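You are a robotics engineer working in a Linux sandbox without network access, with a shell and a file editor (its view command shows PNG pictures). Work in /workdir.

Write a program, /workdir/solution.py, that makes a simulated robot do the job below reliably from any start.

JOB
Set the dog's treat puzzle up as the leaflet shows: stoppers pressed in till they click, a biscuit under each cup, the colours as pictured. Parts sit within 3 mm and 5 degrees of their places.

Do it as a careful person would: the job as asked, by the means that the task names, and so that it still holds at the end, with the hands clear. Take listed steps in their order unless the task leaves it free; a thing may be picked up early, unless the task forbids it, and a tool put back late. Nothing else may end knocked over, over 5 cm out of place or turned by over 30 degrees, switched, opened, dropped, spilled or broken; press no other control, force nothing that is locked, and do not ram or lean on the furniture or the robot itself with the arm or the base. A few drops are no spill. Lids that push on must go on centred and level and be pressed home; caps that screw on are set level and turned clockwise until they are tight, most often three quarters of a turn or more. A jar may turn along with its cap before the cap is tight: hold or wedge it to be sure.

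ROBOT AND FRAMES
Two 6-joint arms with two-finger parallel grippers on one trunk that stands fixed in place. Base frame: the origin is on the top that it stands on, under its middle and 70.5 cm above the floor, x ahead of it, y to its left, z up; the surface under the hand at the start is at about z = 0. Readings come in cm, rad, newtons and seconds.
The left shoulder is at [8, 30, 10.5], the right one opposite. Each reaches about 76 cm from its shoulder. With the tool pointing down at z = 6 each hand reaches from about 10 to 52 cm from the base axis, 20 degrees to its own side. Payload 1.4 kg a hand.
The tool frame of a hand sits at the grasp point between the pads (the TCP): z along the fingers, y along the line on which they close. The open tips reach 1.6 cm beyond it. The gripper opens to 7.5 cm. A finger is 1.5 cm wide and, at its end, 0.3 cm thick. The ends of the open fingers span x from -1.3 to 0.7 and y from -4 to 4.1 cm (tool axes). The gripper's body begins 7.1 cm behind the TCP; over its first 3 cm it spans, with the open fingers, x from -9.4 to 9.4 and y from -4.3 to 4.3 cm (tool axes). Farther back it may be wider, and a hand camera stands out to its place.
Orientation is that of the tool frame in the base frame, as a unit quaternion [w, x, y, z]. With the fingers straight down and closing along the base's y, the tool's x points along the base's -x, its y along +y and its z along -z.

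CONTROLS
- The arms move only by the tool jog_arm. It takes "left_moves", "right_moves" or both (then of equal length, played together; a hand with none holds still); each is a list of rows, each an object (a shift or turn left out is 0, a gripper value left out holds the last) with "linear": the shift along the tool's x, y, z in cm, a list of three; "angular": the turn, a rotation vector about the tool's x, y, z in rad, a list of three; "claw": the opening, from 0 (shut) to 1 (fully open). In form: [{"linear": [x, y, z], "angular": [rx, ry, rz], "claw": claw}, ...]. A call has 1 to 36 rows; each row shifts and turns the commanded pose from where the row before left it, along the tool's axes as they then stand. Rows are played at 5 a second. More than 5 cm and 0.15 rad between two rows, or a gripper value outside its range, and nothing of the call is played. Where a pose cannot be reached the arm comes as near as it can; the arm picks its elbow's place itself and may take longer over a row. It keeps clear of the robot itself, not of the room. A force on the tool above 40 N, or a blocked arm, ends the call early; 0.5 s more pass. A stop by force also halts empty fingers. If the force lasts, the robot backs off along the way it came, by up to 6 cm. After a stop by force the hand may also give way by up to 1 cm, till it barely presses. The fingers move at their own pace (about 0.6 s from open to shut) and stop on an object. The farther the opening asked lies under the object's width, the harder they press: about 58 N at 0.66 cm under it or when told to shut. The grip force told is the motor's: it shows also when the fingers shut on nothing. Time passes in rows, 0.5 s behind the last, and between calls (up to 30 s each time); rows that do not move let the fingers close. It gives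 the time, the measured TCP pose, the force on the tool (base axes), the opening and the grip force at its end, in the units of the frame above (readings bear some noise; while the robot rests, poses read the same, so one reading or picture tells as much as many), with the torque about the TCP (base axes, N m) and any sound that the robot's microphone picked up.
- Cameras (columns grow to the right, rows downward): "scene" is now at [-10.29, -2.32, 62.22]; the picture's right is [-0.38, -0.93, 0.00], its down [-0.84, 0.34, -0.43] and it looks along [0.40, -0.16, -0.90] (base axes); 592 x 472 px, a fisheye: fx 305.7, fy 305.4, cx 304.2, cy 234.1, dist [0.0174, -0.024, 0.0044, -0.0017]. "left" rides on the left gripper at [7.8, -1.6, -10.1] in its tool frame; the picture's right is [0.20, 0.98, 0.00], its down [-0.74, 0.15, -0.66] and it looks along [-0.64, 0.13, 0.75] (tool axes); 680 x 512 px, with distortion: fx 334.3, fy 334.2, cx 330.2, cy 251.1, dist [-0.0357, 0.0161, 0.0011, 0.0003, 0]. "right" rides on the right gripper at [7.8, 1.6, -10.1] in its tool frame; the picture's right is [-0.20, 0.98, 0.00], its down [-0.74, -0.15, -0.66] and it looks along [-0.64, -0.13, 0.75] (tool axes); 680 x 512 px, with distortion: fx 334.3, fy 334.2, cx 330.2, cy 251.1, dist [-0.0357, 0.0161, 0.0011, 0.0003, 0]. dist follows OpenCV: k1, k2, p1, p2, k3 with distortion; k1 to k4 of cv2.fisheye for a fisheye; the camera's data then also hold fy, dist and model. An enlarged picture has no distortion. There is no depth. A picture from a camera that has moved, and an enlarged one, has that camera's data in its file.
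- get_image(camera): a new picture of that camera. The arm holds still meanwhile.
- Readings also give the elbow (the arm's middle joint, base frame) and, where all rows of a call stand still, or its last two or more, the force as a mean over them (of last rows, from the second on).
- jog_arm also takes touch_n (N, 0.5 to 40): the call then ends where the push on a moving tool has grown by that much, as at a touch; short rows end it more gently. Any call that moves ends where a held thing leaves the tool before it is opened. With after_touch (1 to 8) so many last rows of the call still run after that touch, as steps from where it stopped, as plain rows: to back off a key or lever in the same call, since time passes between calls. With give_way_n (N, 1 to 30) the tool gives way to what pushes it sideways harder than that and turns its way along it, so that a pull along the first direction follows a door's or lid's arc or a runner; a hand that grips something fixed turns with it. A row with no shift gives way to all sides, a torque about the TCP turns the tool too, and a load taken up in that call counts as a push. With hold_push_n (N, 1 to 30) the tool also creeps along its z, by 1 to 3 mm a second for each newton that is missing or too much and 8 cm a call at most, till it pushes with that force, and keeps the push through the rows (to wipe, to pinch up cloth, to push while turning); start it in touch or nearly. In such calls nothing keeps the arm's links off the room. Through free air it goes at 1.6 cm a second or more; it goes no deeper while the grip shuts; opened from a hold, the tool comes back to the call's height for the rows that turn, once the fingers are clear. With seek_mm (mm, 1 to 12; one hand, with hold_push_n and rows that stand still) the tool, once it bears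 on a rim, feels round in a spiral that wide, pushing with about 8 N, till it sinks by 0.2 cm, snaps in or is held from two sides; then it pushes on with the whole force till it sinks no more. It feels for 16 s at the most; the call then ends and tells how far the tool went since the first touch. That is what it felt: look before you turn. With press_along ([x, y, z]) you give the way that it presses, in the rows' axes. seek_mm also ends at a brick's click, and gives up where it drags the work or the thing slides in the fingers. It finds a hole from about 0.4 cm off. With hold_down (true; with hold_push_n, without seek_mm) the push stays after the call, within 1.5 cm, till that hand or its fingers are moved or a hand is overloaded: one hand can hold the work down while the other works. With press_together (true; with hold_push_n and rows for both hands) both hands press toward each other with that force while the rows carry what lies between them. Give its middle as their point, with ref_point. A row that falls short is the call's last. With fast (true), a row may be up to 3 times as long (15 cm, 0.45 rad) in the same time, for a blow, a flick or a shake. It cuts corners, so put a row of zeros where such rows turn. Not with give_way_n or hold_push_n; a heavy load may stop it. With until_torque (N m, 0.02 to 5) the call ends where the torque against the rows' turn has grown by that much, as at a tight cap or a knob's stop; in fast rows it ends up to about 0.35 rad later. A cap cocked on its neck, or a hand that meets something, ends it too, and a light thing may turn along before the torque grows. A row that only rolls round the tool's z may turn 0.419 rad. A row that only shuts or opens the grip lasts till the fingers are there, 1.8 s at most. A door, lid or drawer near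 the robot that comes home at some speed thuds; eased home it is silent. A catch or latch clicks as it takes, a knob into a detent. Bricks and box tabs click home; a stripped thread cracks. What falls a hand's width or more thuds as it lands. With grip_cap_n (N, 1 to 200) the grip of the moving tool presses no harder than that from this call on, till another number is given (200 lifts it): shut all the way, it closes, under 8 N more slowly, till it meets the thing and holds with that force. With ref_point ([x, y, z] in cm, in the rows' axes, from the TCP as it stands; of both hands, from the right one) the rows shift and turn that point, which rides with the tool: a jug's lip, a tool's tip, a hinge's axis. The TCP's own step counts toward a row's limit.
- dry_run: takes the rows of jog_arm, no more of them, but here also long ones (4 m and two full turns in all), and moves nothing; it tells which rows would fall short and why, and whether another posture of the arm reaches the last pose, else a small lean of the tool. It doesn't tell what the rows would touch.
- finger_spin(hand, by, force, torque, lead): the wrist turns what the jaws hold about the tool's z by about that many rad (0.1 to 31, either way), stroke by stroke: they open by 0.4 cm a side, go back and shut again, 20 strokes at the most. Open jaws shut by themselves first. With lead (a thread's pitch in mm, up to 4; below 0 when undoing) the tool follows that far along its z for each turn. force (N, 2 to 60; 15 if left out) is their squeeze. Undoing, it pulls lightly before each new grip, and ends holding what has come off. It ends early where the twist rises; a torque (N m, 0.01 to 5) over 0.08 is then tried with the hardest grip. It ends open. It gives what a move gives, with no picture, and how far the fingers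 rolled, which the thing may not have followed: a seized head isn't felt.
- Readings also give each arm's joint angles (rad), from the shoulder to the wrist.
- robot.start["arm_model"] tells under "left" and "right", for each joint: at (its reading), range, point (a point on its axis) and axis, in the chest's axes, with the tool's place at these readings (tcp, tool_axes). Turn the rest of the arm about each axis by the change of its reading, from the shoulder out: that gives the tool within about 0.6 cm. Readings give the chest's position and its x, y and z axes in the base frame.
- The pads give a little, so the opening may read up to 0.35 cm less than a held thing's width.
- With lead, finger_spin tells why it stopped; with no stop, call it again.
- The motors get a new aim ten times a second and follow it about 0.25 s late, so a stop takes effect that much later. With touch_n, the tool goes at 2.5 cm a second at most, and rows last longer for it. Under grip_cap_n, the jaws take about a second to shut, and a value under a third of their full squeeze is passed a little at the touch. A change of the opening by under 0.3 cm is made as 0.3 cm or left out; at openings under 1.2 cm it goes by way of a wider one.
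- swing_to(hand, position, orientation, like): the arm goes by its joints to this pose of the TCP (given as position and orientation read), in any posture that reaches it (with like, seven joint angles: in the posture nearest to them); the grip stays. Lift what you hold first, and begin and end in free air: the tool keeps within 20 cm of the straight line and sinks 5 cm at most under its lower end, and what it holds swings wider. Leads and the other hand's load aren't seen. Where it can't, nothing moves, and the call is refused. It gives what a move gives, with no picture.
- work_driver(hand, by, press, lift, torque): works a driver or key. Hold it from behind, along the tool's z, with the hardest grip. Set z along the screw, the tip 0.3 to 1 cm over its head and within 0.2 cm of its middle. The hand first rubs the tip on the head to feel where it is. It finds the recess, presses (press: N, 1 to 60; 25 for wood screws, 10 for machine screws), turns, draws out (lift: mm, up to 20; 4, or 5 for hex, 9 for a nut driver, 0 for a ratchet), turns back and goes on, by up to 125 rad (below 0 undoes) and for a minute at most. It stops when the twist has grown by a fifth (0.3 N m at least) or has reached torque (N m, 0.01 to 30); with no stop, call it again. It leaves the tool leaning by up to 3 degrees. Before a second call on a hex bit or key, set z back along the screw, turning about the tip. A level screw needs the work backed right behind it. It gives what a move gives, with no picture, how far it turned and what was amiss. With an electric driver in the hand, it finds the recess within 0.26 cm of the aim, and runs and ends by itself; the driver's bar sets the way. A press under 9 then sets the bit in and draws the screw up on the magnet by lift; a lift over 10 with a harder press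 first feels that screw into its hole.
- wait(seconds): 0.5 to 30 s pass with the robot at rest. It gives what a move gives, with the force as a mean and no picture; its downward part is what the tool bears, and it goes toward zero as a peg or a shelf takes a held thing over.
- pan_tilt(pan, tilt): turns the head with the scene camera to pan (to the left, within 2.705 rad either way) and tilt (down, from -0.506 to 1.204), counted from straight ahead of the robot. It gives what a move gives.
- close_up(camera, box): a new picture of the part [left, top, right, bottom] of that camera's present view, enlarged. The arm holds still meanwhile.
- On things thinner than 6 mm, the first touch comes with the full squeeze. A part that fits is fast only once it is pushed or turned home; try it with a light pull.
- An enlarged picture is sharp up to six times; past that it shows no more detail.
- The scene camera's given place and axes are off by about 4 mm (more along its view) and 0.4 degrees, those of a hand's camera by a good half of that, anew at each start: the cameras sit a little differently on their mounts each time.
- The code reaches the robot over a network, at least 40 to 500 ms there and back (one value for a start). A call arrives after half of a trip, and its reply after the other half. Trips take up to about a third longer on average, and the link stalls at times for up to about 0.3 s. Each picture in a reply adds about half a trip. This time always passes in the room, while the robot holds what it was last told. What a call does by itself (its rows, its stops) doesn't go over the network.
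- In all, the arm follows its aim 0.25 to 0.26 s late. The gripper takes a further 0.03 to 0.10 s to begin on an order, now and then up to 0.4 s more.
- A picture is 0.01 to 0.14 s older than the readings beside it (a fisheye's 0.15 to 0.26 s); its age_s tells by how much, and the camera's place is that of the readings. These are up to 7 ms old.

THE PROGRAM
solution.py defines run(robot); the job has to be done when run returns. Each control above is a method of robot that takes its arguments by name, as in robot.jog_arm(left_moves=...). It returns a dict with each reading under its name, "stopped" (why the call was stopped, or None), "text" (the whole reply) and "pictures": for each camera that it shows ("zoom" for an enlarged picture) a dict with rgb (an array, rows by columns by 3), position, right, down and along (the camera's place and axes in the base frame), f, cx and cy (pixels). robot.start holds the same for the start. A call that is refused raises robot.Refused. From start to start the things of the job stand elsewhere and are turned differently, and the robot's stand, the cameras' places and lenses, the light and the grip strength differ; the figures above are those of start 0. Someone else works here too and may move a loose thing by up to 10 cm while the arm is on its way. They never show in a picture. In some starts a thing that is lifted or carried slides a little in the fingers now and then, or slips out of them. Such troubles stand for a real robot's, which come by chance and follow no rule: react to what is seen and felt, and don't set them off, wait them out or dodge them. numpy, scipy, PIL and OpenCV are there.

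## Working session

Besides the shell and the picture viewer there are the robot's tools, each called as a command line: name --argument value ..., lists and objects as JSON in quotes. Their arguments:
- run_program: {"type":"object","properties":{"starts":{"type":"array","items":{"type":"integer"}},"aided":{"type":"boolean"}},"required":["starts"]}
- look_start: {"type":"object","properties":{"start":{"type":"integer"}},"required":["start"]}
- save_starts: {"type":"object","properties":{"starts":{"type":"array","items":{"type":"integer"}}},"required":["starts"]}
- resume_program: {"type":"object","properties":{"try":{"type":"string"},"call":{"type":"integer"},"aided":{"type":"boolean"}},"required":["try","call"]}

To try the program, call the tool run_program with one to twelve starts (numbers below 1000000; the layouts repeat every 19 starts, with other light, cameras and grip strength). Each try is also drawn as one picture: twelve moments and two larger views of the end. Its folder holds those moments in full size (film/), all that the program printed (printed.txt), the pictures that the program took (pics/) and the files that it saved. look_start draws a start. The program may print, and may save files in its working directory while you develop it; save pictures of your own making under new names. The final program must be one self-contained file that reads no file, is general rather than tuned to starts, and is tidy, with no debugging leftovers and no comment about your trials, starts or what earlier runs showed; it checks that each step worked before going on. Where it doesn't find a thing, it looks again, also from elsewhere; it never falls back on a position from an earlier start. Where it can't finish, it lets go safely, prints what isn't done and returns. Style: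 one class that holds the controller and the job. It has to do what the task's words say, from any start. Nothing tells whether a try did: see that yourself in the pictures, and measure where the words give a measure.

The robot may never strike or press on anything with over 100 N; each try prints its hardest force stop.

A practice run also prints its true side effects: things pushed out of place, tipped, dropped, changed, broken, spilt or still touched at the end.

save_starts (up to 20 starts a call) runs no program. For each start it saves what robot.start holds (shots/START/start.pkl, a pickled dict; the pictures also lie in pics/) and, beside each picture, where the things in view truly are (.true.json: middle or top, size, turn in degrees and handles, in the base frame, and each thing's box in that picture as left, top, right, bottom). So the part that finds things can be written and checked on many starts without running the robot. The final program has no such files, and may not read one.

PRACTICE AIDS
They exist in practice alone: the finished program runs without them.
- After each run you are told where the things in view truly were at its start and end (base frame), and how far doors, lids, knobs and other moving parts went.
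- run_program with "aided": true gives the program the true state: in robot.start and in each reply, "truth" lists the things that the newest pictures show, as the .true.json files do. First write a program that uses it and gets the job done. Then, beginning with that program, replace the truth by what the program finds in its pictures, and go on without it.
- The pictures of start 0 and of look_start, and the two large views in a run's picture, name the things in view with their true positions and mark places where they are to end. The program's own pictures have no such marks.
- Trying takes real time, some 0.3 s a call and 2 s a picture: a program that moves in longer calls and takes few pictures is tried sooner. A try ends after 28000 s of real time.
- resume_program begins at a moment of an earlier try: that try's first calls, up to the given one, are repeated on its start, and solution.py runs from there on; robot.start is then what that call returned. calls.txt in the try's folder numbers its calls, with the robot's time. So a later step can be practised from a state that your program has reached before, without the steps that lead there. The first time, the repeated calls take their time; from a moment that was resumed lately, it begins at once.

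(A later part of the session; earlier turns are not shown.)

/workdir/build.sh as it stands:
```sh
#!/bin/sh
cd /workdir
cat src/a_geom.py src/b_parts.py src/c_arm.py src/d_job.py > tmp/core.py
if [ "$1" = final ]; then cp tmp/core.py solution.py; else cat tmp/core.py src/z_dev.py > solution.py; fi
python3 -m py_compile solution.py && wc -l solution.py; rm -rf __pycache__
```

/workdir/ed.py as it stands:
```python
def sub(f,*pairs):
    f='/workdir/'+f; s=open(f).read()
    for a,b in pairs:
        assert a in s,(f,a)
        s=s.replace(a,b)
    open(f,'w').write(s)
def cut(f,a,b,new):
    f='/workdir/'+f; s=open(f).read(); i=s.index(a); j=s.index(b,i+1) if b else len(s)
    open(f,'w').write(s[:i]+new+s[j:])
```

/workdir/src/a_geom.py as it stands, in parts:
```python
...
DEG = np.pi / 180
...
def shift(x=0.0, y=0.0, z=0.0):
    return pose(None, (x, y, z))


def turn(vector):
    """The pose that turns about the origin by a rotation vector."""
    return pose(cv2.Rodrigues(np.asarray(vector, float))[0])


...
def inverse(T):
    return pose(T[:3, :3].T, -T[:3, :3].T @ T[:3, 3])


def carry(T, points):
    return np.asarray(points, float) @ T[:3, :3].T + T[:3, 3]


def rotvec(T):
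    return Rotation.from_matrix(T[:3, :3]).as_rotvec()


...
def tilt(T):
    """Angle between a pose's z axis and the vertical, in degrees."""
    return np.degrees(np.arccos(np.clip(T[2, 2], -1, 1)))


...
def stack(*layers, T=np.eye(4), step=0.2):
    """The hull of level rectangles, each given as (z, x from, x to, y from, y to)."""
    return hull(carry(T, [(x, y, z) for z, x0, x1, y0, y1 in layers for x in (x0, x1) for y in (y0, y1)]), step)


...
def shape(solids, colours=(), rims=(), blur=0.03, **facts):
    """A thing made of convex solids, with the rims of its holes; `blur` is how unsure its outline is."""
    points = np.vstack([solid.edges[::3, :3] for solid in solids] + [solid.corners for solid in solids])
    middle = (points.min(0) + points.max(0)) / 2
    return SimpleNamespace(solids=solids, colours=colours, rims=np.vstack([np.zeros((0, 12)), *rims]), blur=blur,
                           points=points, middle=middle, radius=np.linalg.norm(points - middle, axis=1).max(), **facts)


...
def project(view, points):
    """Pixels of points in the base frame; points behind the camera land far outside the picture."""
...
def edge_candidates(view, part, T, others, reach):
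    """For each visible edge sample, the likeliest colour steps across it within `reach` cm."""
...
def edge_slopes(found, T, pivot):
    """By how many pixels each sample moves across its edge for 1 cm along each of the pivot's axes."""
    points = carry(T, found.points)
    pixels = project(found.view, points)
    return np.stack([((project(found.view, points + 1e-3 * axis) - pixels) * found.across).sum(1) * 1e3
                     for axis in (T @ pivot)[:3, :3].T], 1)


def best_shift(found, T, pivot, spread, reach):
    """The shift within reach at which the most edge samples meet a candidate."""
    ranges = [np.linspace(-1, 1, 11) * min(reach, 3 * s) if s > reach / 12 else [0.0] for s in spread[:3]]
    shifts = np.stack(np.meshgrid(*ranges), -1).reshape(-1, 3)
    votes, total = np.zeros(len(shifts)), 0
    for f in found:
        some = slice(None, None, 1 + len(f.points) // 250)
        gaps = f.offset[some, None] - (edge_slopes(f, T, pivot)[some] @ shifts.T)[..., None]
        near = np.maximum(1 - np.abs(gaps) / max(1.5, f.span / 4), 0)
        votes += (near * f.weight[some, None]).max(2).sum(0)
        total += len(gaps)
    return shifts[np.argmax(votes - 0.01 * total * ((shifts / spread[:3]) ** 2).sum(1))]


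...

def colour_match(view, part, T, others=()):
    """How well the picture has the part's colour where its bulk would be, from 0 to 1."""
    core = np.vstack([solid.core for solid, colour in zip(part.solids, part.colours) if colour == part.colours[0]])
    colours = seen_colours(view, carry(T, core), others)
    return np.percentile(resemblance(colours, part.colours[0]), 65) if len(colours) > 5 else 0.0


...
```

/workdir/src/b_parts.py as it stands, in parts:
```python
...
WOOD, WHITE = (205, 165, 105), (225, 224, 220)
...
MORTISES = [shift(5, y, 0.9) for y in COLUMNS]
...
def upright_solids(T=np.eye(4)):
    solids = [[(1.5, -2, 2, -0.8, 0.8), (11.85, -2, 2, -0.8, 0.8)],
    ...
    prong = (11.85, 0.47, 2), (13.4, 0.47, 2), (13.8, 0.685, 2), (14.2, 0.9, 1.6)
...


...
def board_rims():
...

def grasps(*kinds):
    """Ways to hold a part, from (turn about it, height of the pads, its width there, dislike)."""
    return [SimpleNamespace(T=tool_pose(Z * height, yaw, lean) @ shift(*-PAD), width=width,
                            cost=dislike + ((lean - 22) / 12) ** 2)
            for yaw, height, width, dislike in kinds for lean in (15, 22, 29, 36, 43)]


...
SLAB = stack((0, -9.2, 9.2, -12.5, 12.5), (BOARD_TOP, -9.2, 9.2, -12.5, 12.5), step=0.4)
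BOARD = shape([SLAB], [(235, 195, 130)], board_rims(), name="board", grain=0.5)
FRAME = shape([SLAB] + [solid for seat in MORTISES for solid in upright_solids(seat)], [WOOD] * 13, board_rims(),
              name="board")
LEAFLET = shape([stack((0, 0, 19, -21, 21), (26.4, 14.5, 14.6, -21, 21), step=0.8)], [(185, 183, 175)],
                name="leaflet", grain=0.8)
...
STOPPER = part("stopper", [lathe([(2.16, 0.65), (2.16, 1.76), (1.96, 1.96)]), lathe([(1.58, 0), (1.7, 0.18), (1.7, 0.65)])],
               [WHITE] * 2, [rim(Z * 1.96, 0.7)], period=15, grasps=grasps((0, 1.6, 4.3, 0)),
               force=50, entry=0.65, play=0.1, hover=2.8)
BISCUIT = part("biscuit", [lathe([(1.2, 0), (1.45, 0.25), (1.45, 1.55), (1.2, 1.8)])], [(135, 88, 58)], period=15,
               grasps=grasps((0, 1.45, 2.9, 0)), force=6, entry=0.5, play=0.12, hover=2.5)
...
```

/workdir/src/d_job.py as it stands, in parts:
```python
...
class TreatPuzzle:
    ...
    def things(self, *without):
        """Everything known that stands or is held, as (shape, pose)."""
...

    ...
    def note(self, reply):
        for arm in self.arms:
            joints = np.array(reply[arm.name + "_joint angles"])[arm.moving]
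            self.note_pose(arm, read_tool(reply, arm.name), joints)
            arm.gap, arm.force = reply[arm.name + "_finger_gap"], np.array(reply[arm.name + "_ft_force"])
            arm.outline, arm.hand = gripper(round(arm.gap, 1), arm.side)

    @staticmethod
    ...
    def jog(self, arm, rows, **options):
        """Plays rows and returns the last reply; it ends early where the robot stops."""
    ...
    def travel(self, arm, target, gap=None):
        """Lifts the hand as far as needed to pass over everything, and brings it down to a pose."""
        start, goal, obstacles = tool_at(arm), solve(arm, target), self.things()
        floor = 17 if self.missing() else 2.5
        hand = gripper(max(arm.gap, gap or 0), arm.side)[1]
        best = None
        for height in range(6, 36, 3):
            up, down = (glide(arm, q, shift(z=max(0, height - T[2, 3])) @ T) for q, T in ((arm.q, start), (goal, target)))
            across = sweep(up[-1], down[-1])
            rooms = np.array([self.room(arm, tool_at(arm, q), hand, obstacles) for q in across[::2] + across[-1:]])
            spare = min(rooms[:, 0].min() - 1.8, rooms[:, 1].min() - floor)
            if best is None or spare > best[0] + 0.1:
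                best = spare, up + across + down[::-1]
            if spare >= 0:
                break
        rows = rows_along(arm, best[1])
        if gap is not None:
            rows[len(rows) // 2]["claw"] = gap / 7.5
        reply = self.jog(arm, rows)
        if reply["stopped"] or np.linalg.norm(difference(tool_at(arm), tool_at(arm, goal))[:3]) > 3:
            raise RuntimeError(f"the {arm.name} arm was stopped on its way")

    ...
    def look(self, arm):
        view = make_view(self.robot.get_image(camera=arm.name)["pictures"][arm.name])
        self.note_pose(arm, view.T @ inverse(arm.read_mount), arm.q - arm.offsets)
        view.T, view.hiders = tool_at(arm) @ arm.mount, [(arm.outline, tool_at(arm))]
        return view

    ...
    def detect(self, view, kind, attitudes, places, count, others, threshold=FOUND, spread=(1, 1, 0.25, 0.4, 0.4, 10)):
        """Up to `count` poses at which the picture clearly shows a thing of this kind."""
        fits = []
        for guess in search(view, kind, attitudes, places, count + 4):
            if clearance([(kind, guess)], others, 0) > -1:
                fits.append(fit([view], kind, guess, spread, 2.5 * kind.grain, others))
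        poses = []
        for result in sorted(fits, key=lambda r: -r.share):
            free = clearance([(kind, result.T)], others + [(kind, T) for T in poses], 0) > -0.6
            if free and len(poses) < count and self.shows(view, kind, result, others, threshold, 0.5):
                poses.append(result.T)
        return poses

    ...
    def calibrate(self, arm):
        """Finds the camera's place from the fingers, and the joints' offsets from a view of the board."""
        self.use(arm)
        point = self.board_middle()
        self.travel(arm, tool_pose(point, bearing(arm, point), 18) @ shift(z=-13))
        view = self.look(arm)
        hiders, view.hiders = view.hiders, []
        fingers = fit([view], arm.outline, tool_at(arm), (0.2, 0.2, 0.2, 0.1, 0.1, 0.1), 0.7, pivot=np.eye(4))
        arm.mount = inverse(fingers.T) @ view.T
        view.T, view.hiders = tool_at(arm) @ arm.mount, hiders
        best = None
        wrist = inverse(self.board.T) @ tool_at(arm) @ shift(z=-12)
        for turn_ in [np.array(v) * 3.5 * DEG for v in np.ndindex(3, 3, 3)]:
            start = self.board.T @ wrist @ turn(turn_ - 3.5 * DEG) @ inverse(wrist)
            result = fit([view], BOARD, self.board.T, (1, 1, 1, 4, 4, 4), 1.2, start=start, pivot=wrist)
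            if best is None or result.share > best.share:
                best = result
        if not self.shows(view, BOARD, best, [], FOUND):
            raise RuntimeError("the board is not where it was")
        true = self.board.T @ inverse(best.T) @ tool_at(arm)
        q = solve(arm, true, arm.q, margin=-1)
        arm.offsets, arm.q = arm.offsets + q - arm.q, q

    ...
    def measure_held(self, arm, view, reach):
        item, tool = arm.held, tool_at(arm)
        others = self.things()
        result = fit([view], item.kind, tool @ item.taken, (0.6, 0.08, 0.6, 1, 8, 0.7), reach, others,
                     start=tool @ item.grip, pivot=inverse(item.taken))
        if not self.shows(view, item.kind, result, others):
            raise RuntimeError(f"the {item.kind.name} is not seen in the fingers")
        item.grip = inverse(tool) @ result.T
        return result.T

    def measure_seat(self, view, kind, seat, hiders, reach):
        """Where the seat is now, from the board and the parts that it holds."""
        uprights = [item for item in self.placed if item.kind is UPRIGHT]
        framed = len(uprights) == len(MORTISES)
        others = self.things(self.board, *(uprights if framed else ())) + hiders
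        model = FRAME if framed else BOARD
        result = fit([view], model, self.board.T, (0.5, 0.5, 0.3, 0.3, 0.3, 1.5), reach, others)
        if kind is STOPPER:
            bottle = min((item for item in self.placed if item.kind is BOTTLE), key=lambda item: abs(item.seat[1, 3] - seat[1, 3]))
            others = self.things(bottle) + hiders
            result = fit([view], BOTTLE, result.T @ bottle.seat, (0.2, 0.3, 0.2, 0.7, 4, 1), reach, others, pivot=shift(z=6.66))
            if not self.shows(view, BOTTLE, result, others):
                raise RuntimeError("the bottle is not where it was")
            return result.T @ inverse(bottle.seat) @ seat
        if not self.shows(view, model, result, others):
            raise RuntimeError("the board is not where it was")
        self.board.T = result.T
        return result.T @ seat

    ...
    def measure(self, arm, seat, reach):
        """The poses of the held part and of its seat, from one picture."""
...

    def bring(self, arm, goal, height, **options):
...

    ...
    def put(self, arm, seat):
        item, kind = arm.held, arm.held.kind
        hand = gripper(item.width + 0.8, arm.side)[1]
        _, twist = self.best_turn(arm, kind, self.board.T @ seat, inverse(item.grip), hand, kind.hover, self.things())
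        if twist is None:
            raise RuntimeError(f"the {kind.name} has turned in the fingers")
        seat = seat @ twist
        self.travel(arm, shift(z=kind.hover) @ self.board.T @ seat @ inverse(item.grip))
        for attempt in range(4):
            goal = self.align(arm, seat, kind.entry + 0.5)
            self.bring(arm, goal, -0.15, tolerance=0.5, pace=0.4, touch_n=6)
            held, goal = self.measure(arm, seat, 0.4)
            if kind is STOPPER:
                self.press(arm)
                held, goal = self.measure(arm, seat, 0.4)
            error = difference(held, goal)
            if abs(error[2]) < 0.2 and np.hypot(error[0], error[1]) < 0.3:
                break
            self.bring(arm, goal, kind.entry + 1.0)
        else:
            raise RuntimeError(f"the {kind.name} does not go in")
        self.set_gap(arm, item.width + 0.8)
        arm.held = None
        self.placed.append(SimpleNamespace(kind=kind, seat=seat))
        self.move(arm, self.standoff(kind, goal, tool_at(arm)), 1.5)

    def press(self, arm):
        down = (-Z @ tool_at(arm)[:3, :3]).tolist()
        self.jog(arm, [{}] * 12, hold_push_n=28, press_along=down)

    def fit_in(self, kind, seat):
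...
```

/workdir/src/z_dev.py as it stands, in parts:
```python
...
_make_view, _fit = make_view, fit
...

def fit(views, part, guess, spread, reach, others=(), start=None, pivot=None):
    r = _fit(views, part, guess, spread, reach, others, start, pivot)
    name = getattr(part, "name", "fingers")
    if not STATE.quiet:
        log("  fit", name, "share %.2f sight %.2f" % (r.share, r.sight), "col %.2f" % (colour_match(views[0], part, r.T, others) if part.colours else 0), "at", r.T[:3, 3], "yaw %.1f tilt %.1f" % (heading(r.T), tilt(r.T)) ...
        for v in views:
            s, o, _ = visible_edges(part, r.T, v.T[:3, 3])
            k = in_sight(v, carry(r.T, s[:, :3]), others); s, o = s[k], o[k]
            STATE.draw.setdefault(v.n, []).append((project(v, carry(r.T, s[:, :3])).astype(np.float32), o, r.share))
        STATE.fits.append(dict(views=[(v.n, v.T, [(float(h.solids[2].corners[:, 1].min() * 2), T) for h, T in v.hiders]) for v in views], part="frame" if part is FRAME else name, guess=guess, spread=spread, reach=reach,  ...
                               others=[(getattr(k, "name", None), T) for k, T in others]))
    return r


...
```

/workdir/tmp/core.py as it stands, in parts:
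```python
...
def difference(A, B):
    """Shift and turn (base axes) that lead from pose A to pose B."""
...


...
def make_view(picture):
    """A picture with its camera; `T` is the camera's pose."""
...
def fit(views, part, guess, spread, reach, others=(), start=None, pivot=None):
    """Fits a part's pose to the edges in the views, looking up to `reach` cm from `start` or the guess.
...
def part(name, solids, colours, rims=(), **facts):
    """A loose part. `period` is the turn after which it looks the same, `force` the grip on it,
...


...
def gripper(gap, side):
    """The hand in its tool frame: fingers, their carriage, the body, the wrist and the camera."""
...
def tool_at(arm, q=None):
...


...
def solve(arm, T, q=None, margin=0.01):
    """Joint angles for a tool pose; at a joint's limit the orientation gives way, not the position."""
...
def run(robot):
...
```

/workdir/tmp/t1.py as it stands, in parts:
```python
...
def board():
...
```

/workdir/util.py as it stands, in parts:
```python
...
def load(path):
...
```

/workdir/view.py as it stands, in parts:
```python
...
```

View /workdir/tmp/a.png

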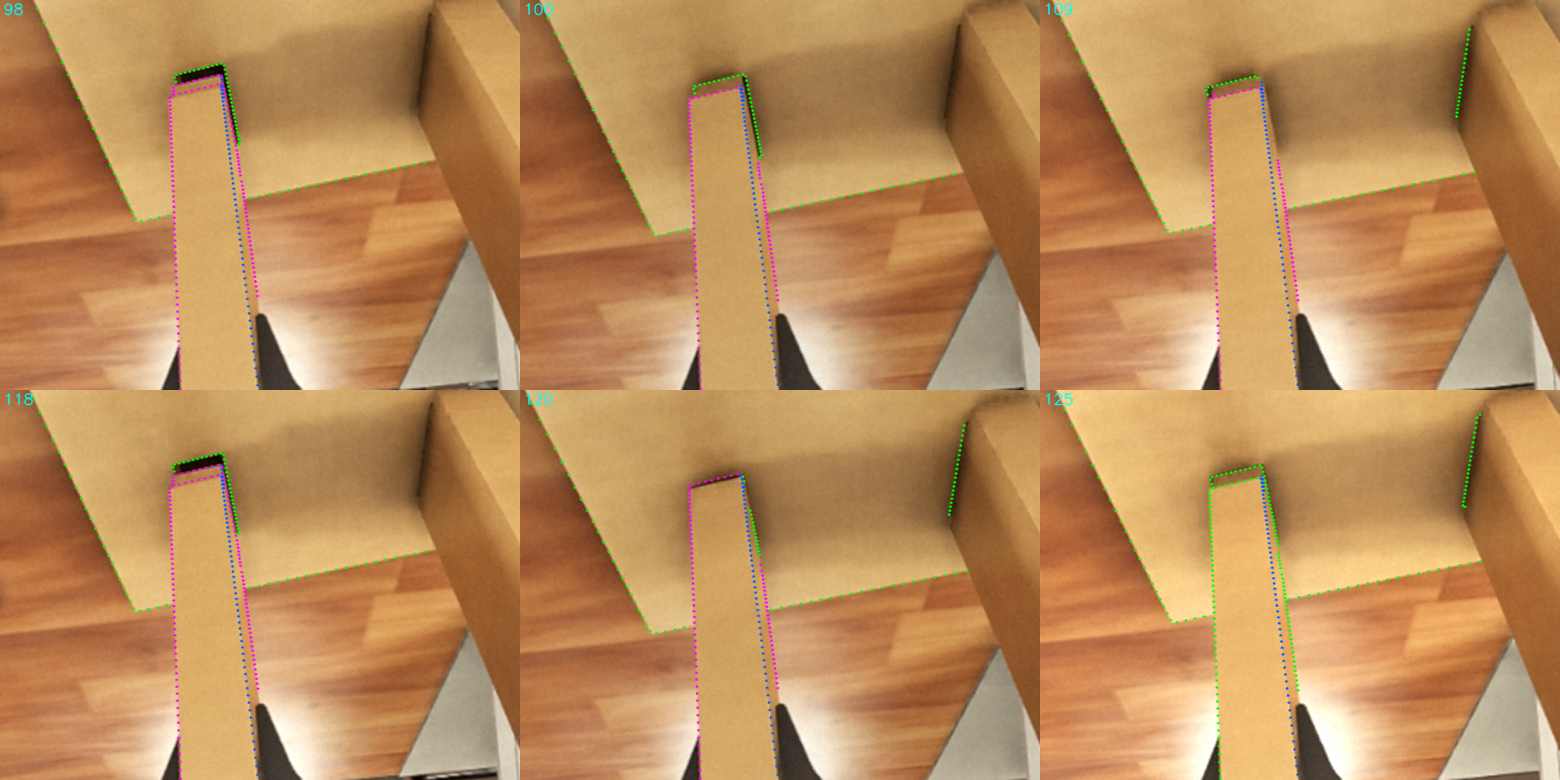

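```bash
cd /workdir && python3 show.py 012 3 520 82:170,60,510,512 88:170,60,510,512 98:170,0,510,452
```

```text
(no output)
```

View /workdir/tmp/a.png

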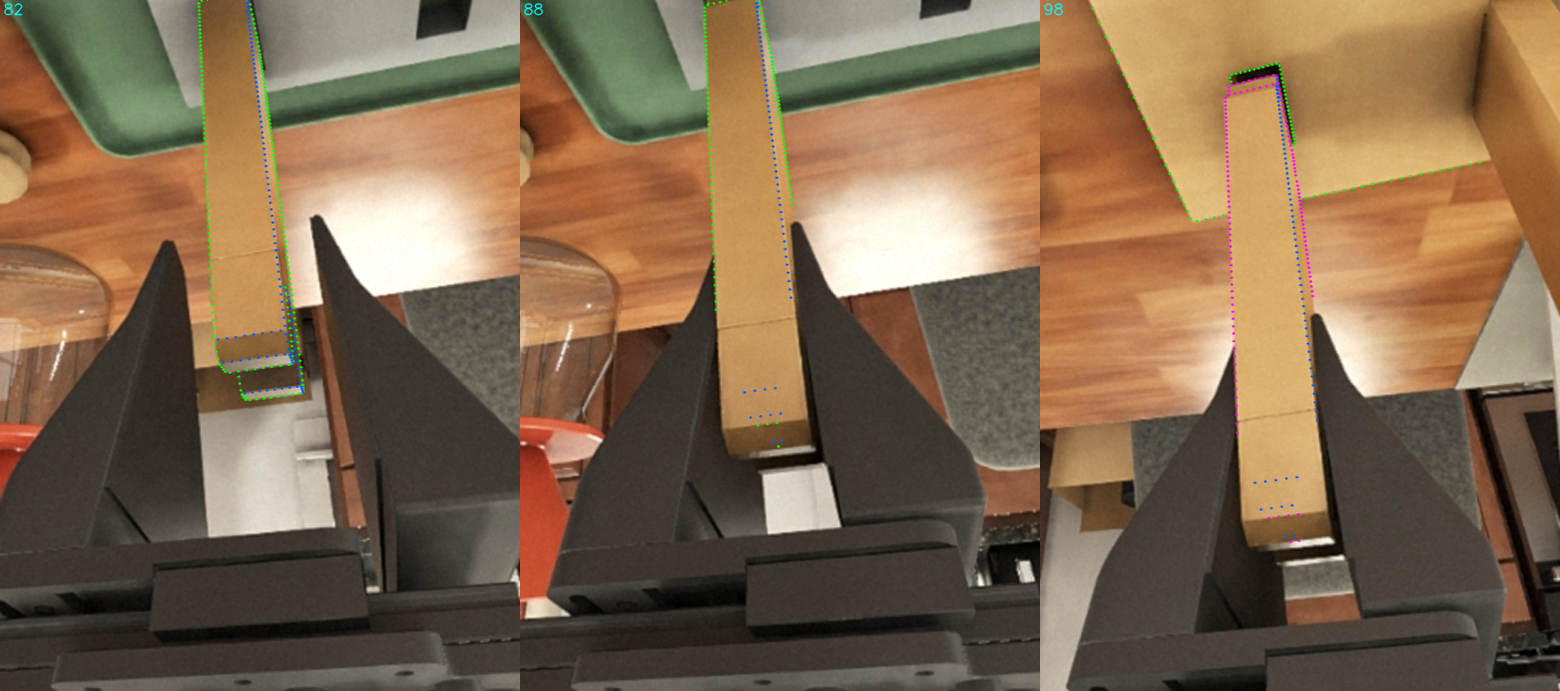

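```bash
cd /workdir && ls runs/012_start0/pics | head -8; cat runs/012_start0/pics/$(ls runs/012_start0/pics | grep json | tail -1); cat util.py; cat > refit.py <<'EOF'
"""Offline access to the fits of a run."""
import sys,glob,pickle,json,numpy as np
from PIL import Image
sys.path.insert(0,'/workdir/tmp')
import core as C
np.set_printoptions(precision=2, suppress=True, linewidth=200)
KINDS={k.name:k for k in C.KIT+[C.BOARD,C.LEAFLET]}
def D6(d): return np.r_[d[:3],np.degrees(d[3:])]
class Run:
    def __init__(s,name):
        s.dir=sorted(glob.glob(f'/workdir/runs/{name}*'))[-1]
        s.fits,s.draw,s.pics=pickle.load(open(s.dir+'/fits.pkl','rb'))[:3]
        s.files=dict(zip(s.pics,sorted((f for f in glob.glob(s.dir+'/pics/*.png') if '/000_' not in f),key=lambda f:int(f.split('/')[-1].split('_')[0]))))
    def view(s,n,T=None):
        f=s.files[n]; p=json.load(open(f[:-4]+'.json')); p['rgb']=np.array(Image.open(f).convert('RGB'))
        v=C.make_view(p); v.side=1 if 'left' in f else -1; v.rgb=p['rgb']
        if T is not None: v.T=T
        return v
    def at(s,n,part=None):
        return [f for f in s.fits if f['views'][0][0]==n and (part is None or f['part']==part)]
    def setup(s,f,widen=0):
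        n,T,h=f['views'][0]; v=s.view(n,T)
        v.hiders=[(C.gripper(abs(g)+widen,v.side)[0],Tt) for g,Tt in h]
        return v,[(KINDS[k],T) for k,T in f['others'] if k in KINDS]
EOF
cat > tmp/r1.py <<'EOF'
import sys; sys.path.insert(0,'/workdir')
from refit import *
r=Run('012')
for n in (43,45,49,53,65,67,71,75,88,90,94,98,100,109,120,125):
    f=r.at(n,'upright')[0]
    v,o=r.setup(f,0.7)
    for st in (None,f['start']):
        res=C.fit([v],C.UPRIGHT,f['guess'],f['spread'],0.6,o,start=st,pivot=f['pivot'])
        print(n,'share %.2f'%res.share,D6(C.difference(f['guess'],res.T)),end=' | ')
    print('old',D6(C.difference(f['guess'],f['T'])))
EOF
python3 tmp/r1.py
```

```text
000_left.json
000_left.png
000_right.json
000_right.png
000_scene.json
000_scene.png
008_zoom.json
008_zoom.png
{"position": [24.76, -16.66, 18.77], "right": [0.0017, 0.9969, 0.0797], "down": [0.4743, -0.071, 0.8776], "along": [0.8804, 0.0362, -0.4729], "f": 334.3, "cx": 330.2, "cy": 251.1, "fy": 334.2, "dist": [-0.0357, 0.0161, 0.0011, 0.0003, 0], "model": "radial", "age_s": 0.04}import numpy as np, cv2, json, pickle, glob
from PIL import Image
from view import montage
def load(path):
    if not path.endswith('.png'): path+='.png'
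    p=json.load(open(path[:-4]+'.json'))
    p={k:(np.array(v,float) if isinstance(v,list) else v) for k,v in p.items()}
    p['rgb']=np.array(Image.open(path).convert('RGB'))
    return p
def grid(img,step=50,scale=1,x0=0,y0=0):
    im=cv2.resize(img,None,fx=scale,fy=scale,interpolation=cv2.INTER_CUBIC).copy()
    for x in range((-x0)%step,img.shape[1],step):
        X=int((x+.5)*scale); cv2.line(im,(X,0),(X,8),(0,255,255),1); cv2.putText(im,str(x+x0),(X+2,20),0,.4,(0,255,255))
    for y in range((-y0)%step,img.shape[0],step):
        Y=int((y+.5)*scale); cv2.line(im,(0,Y),(8,Y),(0,255,255),1); cv2.putText(im,str(y+y0),(10,Y+4),0,.4,(0,255,255))
    return im
43 share 0.58 [-0.    0.02 -0.05  0.24  0.49  0.2 ] | 43 share 0.58 [-0.    0.02 -0.05  0.24  0.49  0.2 ] | old [ 0.01  0.02 -0.09  0.37  0.9   0.27]
45 share 0.48 [-0.02  0.02 -0.01  0.11  0.08 -0.02] | 45 share 0.48 [-0.02  0.02 -0.01  0.11  0.07 -0.02] | old [-0.02  0.02 -0.02  0.12  0.14 -0.03]
49 share 0.52 [-0.02  0.   -0.01  0.02  0.01  0.02] | 49 share 0.52 [-0.02  0.   -0.01  0.02  0.01  0.02] | old [-0.02  0.   -0.01  0.01  0.08  0.03]
53 share 0.48 [-0.04  0.    0.   -0.   -0.04 -0.06] | 53 share 0.48 [-0.03  0.    0.    0.   -0.03 -0.06] | old [-0.04  0.    0.01  0.   -0.14 -0.09]
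65 share 0.61 [-0.03  0.14 -0.01  0.87  0.25 -0.15] | 65 share 0.61 [-0.03  0.14 -0.01  0.87  0.25 -0.15] | old [-0.01  0.14 -0.07  1.11  1.    0.02]
67 share 0.43 [-0.04  0.11 -0.    0.69  0.21 -0.28] | 67 share 0.43 [-0.04  0.11 -0.    0.69  0.2  -0.28] | old [-0.04  0.11 -0.    0.67  0.24 -0.27]
71 share 0.45 [-0.05  0.1   0.    0.59  0.21 -0.29] | 71 share 0.45 [-0.05  0.1   0.    0.59  0.22 -0.28] | old [-0.05  0.09  0.    0.56  0.25 -0.27]
75 share 0.44 [-0.2   0.09 -0.03  0.6   0.97 -0.48] | 75 share 0.42 [ 0.01  0.08  0.02  0.51 -0.17 -0.22] | old [ 0.02  0.08  0.03  0.49 -0.21 -0.22]
88 share 0.56 [-0.35 -0.07 -0.12 -0.07  1.7  -0.28] | 88 share 0.56 [-0.35 -0.07 -0.12 -0.07  1.7  -0.28] | old [-0.02 -0.12 -0.6  -0.4  -0.24  0.14]
90 share 0.34 [-0.06 -0.11  0.17 -0.55 -1.46 -0.16] | 90 share 0.34 [-0.15 -0.11 -0.36 -0.42 -0.83 -0.43] | old [-0.06 -0.1  -0.51 -0.37 -1.49 -0.48]
94 share 0.35 [-0.06 -0.12  0.16 -0.52 -1.45 -0.17] | 94 share 0.39 [-0.07 -0.11 -0.51 -0.49 -1.43 -0.19] | old [-0.07 -0.11 -0.51 -0.47 -1.5  -0.25]
98 share 0.35 [-0.06 -0.11  0.16 -0.48 -1.4  -0.19] | 98 share 0.40 [-0.07 -0.09 -0.51 -0.39 -1.4  -0.29] | old [-0.07 -0.09 -0.51 -0.38 -1.47 -0.29]
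100 share 0.37 [-0.07 -0.1   0.16 -0.47 -1.34 -0.08] | 100 share 0.40 [ 0.04 -0.13 -0.51 -0.59 -1.74  0.04] | old [-0.08 -0.12 -0.33 -0.55 -1.36 -0.15]
109 share 0.37 [-0.07 -0.11  0.16 -0.46 -1.36 -0.13] | 109 share 0.39 [-0.08 -0.12 -0.35 -0.49 -1.16 -0.13] | old [-0.08 -0.12 -0.33 -0.5  -1.35 -0.18]
120 share 0.47 [-0.42 -0.09  0.07 -0.3   0.63 -0.54] | 120 share 0.40 [-0.08 -0.1  -0.35 -0.4  -1.22 -0.18] | old [-0.21 -0.1  -0.36 -0.37 -0.67 -0.35]
125 share 0.45 [-0.42 -0.09  0.07 -0.28  0.67 -0.6 ] | 125 share 0.40 [-0.08 -0.1  -0.35 -0.42 -1.15 -0.16] | old [-0.08 -0.1  -0.33 -0.42 -1.36 -0.22]
```

```bash
cd /workdir && python3 - <<'EOF'
from ed import *
cut('src/a_geom.py','def best_shift(','def colour_match(','''def likely_shifts(found, T, pivot, spread, reach, count):
    """The shifts within reach, well apart, at which the most edge samples meet a candidate."""
    ranges = [np.linspace(-1, 1, 11) * min(reach, 3 * s) if s > reach / 12 else [0.0] for s in spread[:3]]
    shifts = np.stack(np.meshgrid(*ranges), -1).reshape(-1, 3)
    some = slice(None, None, 1 + len(found.points) // 250)
    gaps = found.offset[some, None] - (edge_slopes(found, T, pivot)[some] @ shifts.T)[..., None]
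    near = np.maximum(1 - np.abs(gaps) / max(1.5, found.span / 4), 0)
    votes = (near * found.weight[some, None]).max(2).mean(0) - 0.01 * ((shifts / spread[:3]) ** 2).sum(1)
    for _ in range(count):
        best = shifts[np.argmax(votes)]
        yield best
        votes[np.linalg.norm(shifts - best, axis=1) < 0.45 * reach] -= 1


def edge_residuals(found, T, tolerance):
    """Each sample's distance in pixels to its likeliest candidate, with that match's weight."""
    moved = ((project(found.view, carry(T, found.points)) - found.pixels) * found.across).sum(1)
    gaps = found.offset - moved[:, None]
    weights = found.weight / (1 + (gaps / tolerance) ** 2) ** 2
    best = weights.argmax(1)[:, None]
    return np.take_along_axis(gaps, best, 1)[:, 0], np.take_along_axis(weights, best, 1)[:, 0]


def fit(view, part, guess, spread, reach, others=(), starts=None, pivot=None, tries=1):
    """Fits a part's pose to the edges in a picture, looking up to `reach` cm from the guess or `starts`.

    `spread` is how far the pose may be from the guess: three shifts (cm) and three turns (degrees)
    in the frame `pivot`, by default the part's own axes at its middle. The result's `share` tells
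    how clearly the outline showed, from 0 to 1, and `sight` how much of it was in sight.
    """
    spread = np.asarray(spread, float)
    prior = 1 / np.r_[spread[:3], spread[3:] * DEG] ** 2
    pivot = shift(*part.middle) if pivot is None else pivot
    back = inverse(pivot)

    def departure(T):
        offset = inverse(guess @ pivot) @ T @ pivot
        return np.r_[offset[:3, 3], rotvec(offset)]

    def refine(T, distance):
        distances = [distance]
        while distances[-1] > 0.1:
            distances.append(distances[-1] * 0.55)
        for distance in distances + distances[-1:]:
            found = edge_candidates(view, part, T, others, distance)
            if found is None:
                return unseen
            for narrowing in (0.6, 0.45, 0.35, 0.25):
                gaps, weights = edge_residuals(found, T, max(found.span * narrowing, 0.7))
                weights = weights / (0.3 + (0.02 * found.scale) ** 2)
                slopes = edge_slopes(found, T, pivot)
                jacobian = np.hstack([slopes, np.cross(carry(back, found.points), slopes)])
                step = np.linalg.solve(np.diag(prior) + jacobian.T @ (jacobian * weights[:, None]),
                                       jacobian.T @ (gaps * weights) - prior * departure(T))
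                T = T @ pivot @ shift(*step[:3]) @ turn(step[3:]) @ back
        outline = edge_residuals(found, T, 1.0 + 0.03 * found.scale)[1][found.outline]
        score = edge_residuals(found, T, 1.0)[1].sum() / max(len(outline), 12) - 0.002 * prior @ departure(T) ** 2
        return SimpleNamespace(T=T, share=outline.sum() / max(len(outline), 12), sight=found.sight, score=score)

    unseen = SimpleNamespace(T=guess, share=0.0, sight=0.0, score=-np.inf)
    results = [unseen]
    for start in starts or [guess]:
        first = edge_candidates(view, part, start, others, reach)
        for offset in likely_shifts(first, start, pivot, spread, reach, tries) if first else ():
            results.append(refine(start @ pivot @ shift(*offset) @ back, reach * (0.6 if tries == 1 else 0.35)))
    return max(results, key=lambda result: result.score)


''')
EOF
./build.sh; cat > tmp/r1.py <<'EOF'
import sys,time; sys.path.insert(0,'/workdir')
from refit import *
r=Run('012')
for n in (43,45,49,53,65,67,71,75,88,90,94,98,100,109,120,125):
    f=r.at(n,'upright')[0]
    v,o=r.setup(f,0.7)
    for st in (None,[f['start']]):
        t=time.time()
        res=C.fit(v,C.UPRIGHT,f['guess'],f['spread'],0.6,o,starts=st,pivot=f['pivot'],tries=7)
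        print(n,'share %.2f %.3f'%(res.share,res.score),D6(C.difference(f['guess'],res.T)),end=' | ')
    print('%.2f'%(time.time()-t))
print('track')
for f in r.fits:
    if f['part']=='upright' and f['spread'][2]==0.5:
        v,o=r.setup(f,0)
        res=C.fit(v,C.UPRIGHT,f['guess'],f['spread'],f['reach'],o,tries=7)
        print(f['views'][0][0],'share %.2f %.3f'%(res.share,res.score),res.T[:3,3],C.tilt(res.T).round(1),'old',f['T'][:3,3],f['share'].round(2))
EOF
python3 tmp/r1.py
```

```text
1217 solution.py
43 share 0.58 0.661 [-0.    0.02 -0.05  0.23  0.46  0.2 ] | 43 share 0.58 0.661 [-0.    0.02 -0.05  0.23  0.46  0.2 ] | 0.29
45 share 0.48 0.531 [-0.02  0.02 -0.01  0.11  0.07 -0.03] | 45 share 0.48 0.530 [-0.02  0.02 -0.01  0.11  0.07 -0.02] | 0.28
49 share 0.52 0.571 [-0.02  0.   -0.    0.02 -0.01  0.01] | 49 share 0.52 0.574 [-0.02  0.   -0.    0.02 -0.01  0.01] | 0.30
53 share 0.48 0.541 [-0.04  0.    0.    0.   -0.03 -0.06] | 53 share 0.48 0.542 [-0.04  0.    0.    0.   -0.03 -0.06] | 0.29
65 share 0.61 0.682 [-0.03  0.14 -0.01  0.87  0.24 -0.16] | 65 share 0.61 0.682 [-0.03  0.14 -0.01  0.87  0.24 -0.16] | 0.33
67 share 0.43 0.510 [-0.04  0.11 -0.    0.69  0.2  -0.28] | 67 share 0.43 0.510 [-0.05  0.11 -0.    0.69  0.2  -0.28] | 0.33
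71 share 0.45 0.527 [-0.05  0.1   0.    0.59  0.22 -0.28] | 71 share 0.45 0.528 [-0.05  0.1   0.    0.59  0.22 -0.29] | 0.30
75 share 0.44 0.547 [ 0.19  0.08  0.07  0.44 -1.17 -0.02] | 75 share 0.44 0.540 [-0.19  0.09 -0.03  0.6   0.93 -0.48] | 0.25
88 share 0.56 0.604 [-0.4  -0.06 -0.05 -0.05  1.95 -0.34] | 88 share 0.56 0.604 [-0.4  -0.06 -0.05 -0.05  1.95 -0.34] | 0.27
90 share 0.40 0.466 [-0.43 -0.11  0.07 -0.41  0.64 -0.65] | 90 share 0.40 0.428 [-0.35 -0.1  -0.04 -0.4   0.22 -0.6 ] | 0.28
94 share 0.43 0.492 [-0.43 -0.12  0.07 -0.44  0.72 -0.59] | 94 share 0.42 0.452 [-0.36 -0.11 -0.04 -0.43  0.3  -0.53] | 0.38
98 share 0.45 0.514 [-0.43 -0.1   0.07 -0.38  0.75 -0.59] | 98 share 0.44 0.470 [-0.36 -0.1  -0.04 -0.38  0.35 -0.53] | 0.35
100 share 0.44 0.508 [-0.42 -0.11  0.08 -0.42  0.61 -0.57] | 100 share 0.42 0.458 [-0.34 -0.11 -0.03 -0.42  0.17 -0.49] | 0.31
109 share 0.45 0.524 [-0.42 -0.1   0.08 -0.35  0.56 -0.6 ] | 109 share 0.45 0.489 [-0.34 -0.1  -0.03 -0.35  0.11 -0.52] | 0.30
120 share 0.47 0.578 [-0.42 -0.09  0.07 -0.3   0.63 -0.55] | 120 share 0.47 0.579 [-0.42 -0.09  0.07 -0.3   0.63 -0.54] | 0.29
125 share 0.45 0.545 [-0.42 -0.09  0.07 -0.28  0.66 -0.6 ] | 125 share 0.45 0.545 [-0.42 -0.09  0.07 -0.28  0.66 -0.6 ] | 0.31
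track
34 share 0.49 0.547 [ 36.29 -35.17   0.3 ] 0.9 old [ 35.44 -35.1    0.4 ] 0.45
38 share 0.46 0.507 [ 35.83 -35.23   0.46] 0.8 old [ 35.83 -35.23   0.47] 0.46
57 share 0.54 0.590 [ 36.06 -42.81   0.36] 1.1 old [ 35.74 -42.78   0.46] 0.52
61 share 0.51 0.569 [ 35.62 -42.77   0.53] 0.9 old [ 35.61 -42.77   0.53] 0.51
79 share 0.54 0.590 [ 35.8  -50.29   0.48] 1.2 old [ 35.47 -50.25   0.58] 0.52
82 share 0.47 0.505 [ 35.79 -50.17   0.63] 1.3 old [ 35.79 -50.17   0.63] 0.47
```

```bash
cd /workdir && python3 - <<'EOF'
from ed import *
sub('src/b_parts.py',
('''BOARD = shape([SLAB], [(235, 195, 130)], board_rims(), name="board", grain=0.5)
FRAME = shape([SLAB] + [solid for seat in MORTISES for solid in upright_solids(seat)], [WOOD] * 13, board_rims(),
              name="board")
''','''BOARD = board_with([])
'''),
('''def grasps(*kinds):''','''def board_with(uprights):
    """The board with uprights in these seats."""
    solids = [SLAB] + [solid for seat in uprights for solid in upright_solids(seat)]
    return shape(solids, [(235, 195, 130)] * len(solids), board_rims(), name="board", grain=0.5)


def grasps(*kinds):'''))
sub('src/d_job.py',
('''            arm.outline, arm.hand = gripper(round(arm.gap, 1), arm.side)
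''','''            arm.outline, arm.hand = gripper(round(arm.gap, 1), arm.side)
'''),
('''        view.T, view.hiders = tool_at(arm) @ arm.mount, [(arm.outline, tool_at(arm))]
''','''        outline = gripper(arm.gap + 0.7, arm.side)[0] if arm.held else arm.outline
        view.T, view.hiders = tool_at(arm) @ arm.mount, [(outline, tool_at(arm))]
'''),
('fit([view], ','fit(view, '),
('''        best = None
        wrist = inverse(self.board.T) @ tool_at(arm) @ shift(z=-12)
        for turn_ in [np.array(v) * 3.5 * DEG for v in np.ndindex(3, 3, 3)]:
            start = self.board.T @ wrist @ turn(turn_ - 3.5 * DEG) @ inverse(wrist)
            result = fit(view, BOARD, self.board.T, (1, 1, 1, 4, 4, 4), 1.2, start=start, pivot=wrist)
            if best is None or result.share > best.share:
                best = result
''','''        wrist = inverse(self.board.T) @ tool_at(arm) @ shift(z=-12)
        starts = [self.board.T @ wrist @ turn((np.array(step) - 1) * 3.5 * DEG) @ inverse(wrist)
                  for step in np.ndindex(3, 3, 3)]
        best = fit(view, BOARD, self.board.T, (1, 1, 1, 4, 4, 4), 1.2, starts=starts, pivot=wrist)
'''),
('result = fit(view, kind, item.T, spread, reach, others)','result = fit(view, kind, item.T, spread, reach, others, tries=5)'),
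('start=tool @ item.grip, pivot=inverse(item.taken))','starts=[tool @ item.grip, tool @ item.taken], pivot=inverse(item.taken), tries=5)'),
('''        framed = len(uprights) == len(MORTISES)
        others = self.things(self.board, *(uprights if framed else ())) + hiders
        model = FRAME if framed else BOARD
        result = fit(view, model, self.board.T, (0.5, 0.5, 0.3, 0.3, 0.3, 1.5), reach, others)
''','''        others, model = self.things(self.board, *uprights) + hiders, board_with([item.seat for item in uprights])
        result = fit(view, model, self.board.T, (0.5, 0.5, 0.3, 0.3, 0.3, 1.5), reach, others, tries=3)
'''),
('''            held, goal = self.measure(arm, seat, 0.4)
            if kind is STOPPER:
                self.press(arm)
                held, goal = self.measure(arm, seat, 0.4)
''','''            held, goal = self.measure(arm, seat, 0.4)
            if kind is STOPPER:
                self.press(arm, 28)
                held, goal = self.measure(arm, seat, 0.4)
            elif kind is not BISCUIT and difference(goal, held)[2] > 0.15:
                self.press(arm, 8, seek_mm=4)
                held, goal = self.measure(arm, seat, 0.4)
'''),
('''    def press(self, arm):
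        down = (-Z @ tool_at(arm)[:3, :3]).tolist()
        self.jog(arm, [{}] * 12, hold_push_n=28, press_along=down)
''','''    def press(self, arm, force, **options):
        down = (-Z @ tool_at(arm)[:3, :3]).tolist()
        return self.jog(arm, [{}] * 12, hold_push_n=force, press_along=down, **options)
'''),
('self.bring(arm, goal, -0.15, tolerance=0.5, pace=0.4, touch_n=6)','self.bring(arm, goal, 0.1 if kind is BISCUIT else -0.15, tolerance=0.5, pace=0.4, touch_n=6)'),
)
sub('src/z_dev.py',
('''def fit(views, part, guess, spread, reach, others=(), start=None, pivot=None):
    r = _fit(views, part, guess, spread, reach, others, start, pivot)
''','''def fit(view, part, guess, spread, reach, others=(), starts=None, pivot=None, tries=1):
    r = _fit(view, part, guess, spread, reach, others, starts, pivot, tries)
    views, start = [view], starts[0] if starts and len(starts) < 5 else None
'''),
('part="frame" if part is FRAME else name,','part=name, nsolids=len(part.solids), starts=starts, tries=tries,'),
('*extra)','*[e[:260] for e in extra], *[k for k in r if not k.startswith(("left", "right", "chest", "head", "time")) and k not in ("text", "stopped", "pictures")])'),
)
EOF
./build.sh
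```

```text
1221 solution.py
```

run_program --starts '[0,1,2]'

```text
start 0: the program ran to its end; ended at 261 s after 105 calls; force stops 0; side effects: tp upright2 is still touched; picture: runs/013_start0/film.png
truly, at the start (base frame, cm): puzzle board middle [29.7, -8.5, 1.2], turned -82.0 degrees; puzzle upright middle [36.0, -34.5, 7.6], turned -91.0 degrees; puzzle upright middle [35.9, -42.0, 7.6], turned -91.0 degrees; puzzle upright middle [35.8, -49.5, 7.6], turned -91.0 degrees; treat bottle middle [26.0, -35.7, 4.7], turned -91.0 degrees; treat bottle middle [25.9, -48.1, 4.7], turned -91.0 degrees; dog biscuit middle [23.2, 35.0, 1.3], turned -84.0 degrees; hiding cup middle [35.5, 27.2, 3.3], turned -84.0 degrees; dog biscuit middle [23.8, 28.8, 1.3], turned -84.0 degrees; hiding cup middle [36.3, 18.9, 3.3], turned -84.0 degrees; dog biscuit middle [24.4, 22.7, 1.3], turned -84.0 degrees; hiding cup middle [34.7, 35.5, 3.3], turned -84.0 degrees; bottle stopper middle [23.5, 14.9, 1.4], turned -84.0 degrees; bottle stopper middle [30.9, 13.2, 1.4], turned -84.0 degrees; treat tray middle [29.8, 24.1, 0.6], turned -84.0 degrees; treat puzzle leaflet middle [53.7, 18.8, 13.3], turned -90.0 degrees
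truly, at the end (base frame, cm): puzzle board middle [29.7, -8.5, 1.2], turned -82.0 degrees; puzzle upright middle [33.5, 0.4, 8.0], turned -82.0 degrees; puzzle upright middle [34.7, -7.8, 8.0], turned -83.0 degrees; puzzle upright middle [35.7, -16.0, 8.1], turned -81.0 degrees; treat bottle middle [26.0, -35.7, 4.7], turned -91.0 degrees; treat bottle middle [25.9, -48.1, 4.7], turned -91.0 degrees; dog biscuit middle [23.2, 35.0, 1.3], turned -84.0 degrees; hiding cup middle [35.5, 27.2, 3.3], turned -84.0 degrees; dog biscuit middle [23.8, 28.8, 1.3], turned -84.0 degrees; hiding cup middle [36.3, 18.9, 3.3], turned -84.0 degrees; dog biscuit middle [24.4, 22.7, 1.3], turned -84.0 degrees; hiding cup middle [34.7, 35.5, 3.3], turned -84.0 degrees; bottle stopper middle [23.5, 14.9, 1.4], turned -84.0 degrees; bottle stopper middle [30.9, 13.2, 1.4], turned -84.0 degrees; upright tray middle [30.7, -42.0, 1.0], turned -91.0 degrees; treat tray middle [29.8, 24.1, 0.6], turned -84.0 degrees
truly, parts that move: coffee mill drawer slides from 0 (shut) to 75 (open) mm: 0 at the start, 0 to 0 on the way, 0 at the end
elf.measure(arm, seat, 0.4)
                 ~~~~~~~~~~~~^^^^^^^^^^^^^^^^
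  File "solution.py", line 1207, in measure
    held, goal = super().measure(arm, seat, reach)
                 ~~~~~~~~~~~~~~~^^^^^^^^^^^^^^^^^^
  File "solution.py", line 1057, in measure
    return held, self.measure_seat(view, arm.held.kind, seat, [(arm.held.kind, held)], reach)
                 ~~~~~~~~~~~~~~~~~^^^^^^^^^^^^^^^^^^^^^^^^^^^^^^^^^^^^^^^^^^^^^^^^^^^^^^^^^^^
  File "solution.py", line 964, in measure_seat
    raise RuntimeError("the board is not where it was")
RuntimeError: the board is not where it was

calls 105 real 367 s, cpu 70 s

start 1: the program ran to its end; ended at 23 s after 8 calls; force stops 0; side effects: none; picture: runs/013_start1/film.png
truly, at the start (base frame, cm): puzzle board middle [28.3, -8.1, 1.2], turned -94.0 degrees; puzzle upright middle [36.3, -34.8, 7.6], turned -88.0 degrees; puzzle upright middle [36.4, -42.4, 7.6], turned -89.0 degrees; puzzle upright middle [36.6, -49.9, 7.6], turned -89.0 degrees; treat bottle middle [26.3, -36.3, 4.7], turned -89.0 degrees; dog biscuit middle [26.2, 35.1, 1.3], turned -91.0 degrees; hiding cup middle [37.5, 26.0, 3.3], turned -91.0 degrees; dog biscuit middle [26.1, 28.9, 1.3], turned -91.0 degrees; hiding cup middle [37.4, 17.7, 3.3], turned -91.0 degrees; dog biscuit middle [26.0, 22.7, 1.3], turned -91.0 degrees; hiding cup middle [37.7, 34.3, 3.3], turned -91.0 degrees; bottle stopper middle [24.2, 15.1, 1.4], turned -91.0 degrees; bottle stopper middle [31.4, 12.5, 1.4], turned -91.0 degrees; treat tray middle [31.5, 23.5, 0.6], turned -91.0 degrees; treat puzzle leaflet middle [54.0, 18.0, 13.3], turned -90.0 degrees; upright tray middle [31.2, -42.5, 1.0], turned -89.0 degrees
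truly, at the end (base frame, cm): puzzle board middle [28.3, -8.1, 1.2], turned -94.0 degrees; puzzle upright middle [36.3, -34.8, 7.6], turned -88.0 degrees; puzzle upright middle [36.4, -42.4, 7.6], turned -89.0 degrees; puzzle upright middle [36.6, -49.9, 7.6], turned -89.0 degrees; treat bottle middle [26.3, -36.3, 4.7], turned -89.0 degrees; treat bottle middle [26.6, -48.8, 4.7], turned -89.0 degrees; dog biscuit middle [26.2, 35.1, 1.3], turned -91.0 degrees; hiding cup middle [37.5, 26.0, 3.3], turned -91.0 degrees; dog biscuit middle [26.1, 28.9, 1.3], turned -91.0 degrees; hiding cup middle [37.4, 17.7, 3.3], turned -91.0 degrees; dog biscuit middle [26.0, 22.7, 1.3], turned -91.0 degrees; hiding cup middle [37.7, 34.3, 3.3], turned -91.0 degrees; bottle stopper middle [24.2, 15.1, 1.4], turned -91.0 degrees; bottle stopper middle [31.4, 12.5, 1.4], turned -91.0 degrees; coffee mill crank middle [29.0, -78.7, 19.8], turned to 0.0 degrees (shut 0.0, open 360.0); coffee mill drawer middle [26.8, -72.0, 3.2], slid to 0.0 (shut 0.0, open 7.5)
truly, parts that move: coffee mill crank turns from 0 (shut) to 360 (open) degrees: 0 at the start, 0 to 0 on the way, 0 at the end; coffee mill drawer slides from 0 (shut) to 75 (open) mm: 0 at the start, 0 to 0 on the way, 0 at the end
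Traceback (most recent call last):
  File "solution.py", line 1215, in run
    Dev(Proxy(robot)).build()
    ~~~~~~~~~~~~~~~~~~~~~~~^^
  File "solution.py", line 1116, in build
    cups = self.read_leaflet()
  File "solution.py", line 882, in read_leaflet
    raise RuntimeError("the leaflet's colours cannot be read")
RuntimeError: the leaflet's colours cannot be read

calls 8 real 29 s, cpu 5 s

start 2: the program ran to its end; ended at 187 s after 54 calls; force stops 0; side effects: tp upright0 is still touched; picture: runs/013_start2/film.png
truly, at the start (base frame, cm): puzzle board middle [28.3, -14.4, 1.2], turned -90.0 degrees; puzzle upright middle [36.1, -41.1, 7.6], turned -91.0 degrees; puzzle upright middle [36.0, -48.6, 7.6], turned -91.0 degrees; puzzle upright middle [35.9, -56.1, 7.6], turned -91.0 degrees; treat bottle middle [26.1, -42.3, 4.7], turned -91.0 degrees; treat bottle middle [25.9, -54.7, 4.7], turned -91.0 degrees; dog biscuit middle [24.0, 29.2, 1.3], turned -87.0 degrees; hiding cup middle [36.0, 20.9, 3.3], turned -87.0 degrees; dog biscuit middle [24.4, 23.0, 1.3], turned -87.0 degrees; hiding cup middle [36.5, 12.6, 3.3], turned -87.0 degrees; dog biscuit middle [24.8, 16.8, 1.3], turned -87.0 degrees; hiding cup middle [35.5, 29.2, 3.3], turned -87.0 degrees; bottle stopper middle [23.5, 9.1, 1.4], turned -87.0 degrees; bottle stopper middle [30.9, 7.1, 1.4], turned -87.0 degrees; upright tray middle [30.8, -48.5, 1.0], turned -91.0 degrees; treat tray middle [30.2, 18.1, 0.6], turned -87.0 degrees
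truly, at the end (base frame, cm): puzzle board middle [28.3, -14.4, 1.2], turned -90.0 degrees; puzzle upright middle [33.4, -6.1, 8.0], turned 89.0 degrees; puzzle upright middle [36.0, -48.6, 7.6], turned -91.0 degrees; puzzle upright middle [35.9, -56.1, 7.6], turned -91.0 degrees; treat bottle middle [26.1, -42.3, 4.7], turned -91.0 degrees; treat bottle middle [25.9, -54.7, 4.7], turned -91.0 degrees; dog biscuit middle [24.0, 29.2, 1.3], turned -87.0 degrees; hiding cup middle [36.0, 20.9, 3.3], turned -87.0 degrees; dog biscuit middle [24.4, 23.0, 1.3], turned -87.0 degrees; hiding cup middle [36.5, 12.6, 3.3], turned -87.0 degrees; dog biscuit middle [24.8, 16.8, 1.3], turned -87.0 degrees; hiding cup middle [35.5, 29.2, 3.3], turned -87.0 degrees; bottle stopper middle [23.5, 9.1, 1.4], turned -87.0 degrees; bottle stopper middle [30.9, 7.1, 1.4], turned -87.0 degrees; treat tray middle [30.2, 18.1, 0.6], turned -87.0 degrees; treat puzzle leaflet middle [53.8, 16.2, 13.3], turned -89.0 degrees
truly, parts that move: coffee mill drawer slides from 0 (shut) to 75 (open) mm: 0 at the start, 0 to 0 on the way, 0 at the end
elf.measure(arm, seat, 0.4)
                 ~~~~~~~~~~~~^^^^^^^^^^^^^^^^
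  File "solution.py", line 1207, in measure
    held, goal = super().measure(arm, seat, reach)
                 ~~~~~~~~~~~~~~~^^^^^^^^^^^^^^^^^^
  File "solution.py", line 1057, in measure
    return held, self.measure_seat(view, arm.held.kind, seat, [(arm.held.kind, held)], reach)
                 ~~~~~~~~~~~~~~~~~^^^^^^^^^^^^^^^^^^^^^^^^^^^^^^^^^^^^^^^^^^^^^^^^^^^^^^^^^^^
  File "solution.py", line 964, in measure_seat
    raise RuntimeError("the board is not where it was")
RuntimeError: the board is not where it was

calls 54 real 254 s, cpu 63 s
```

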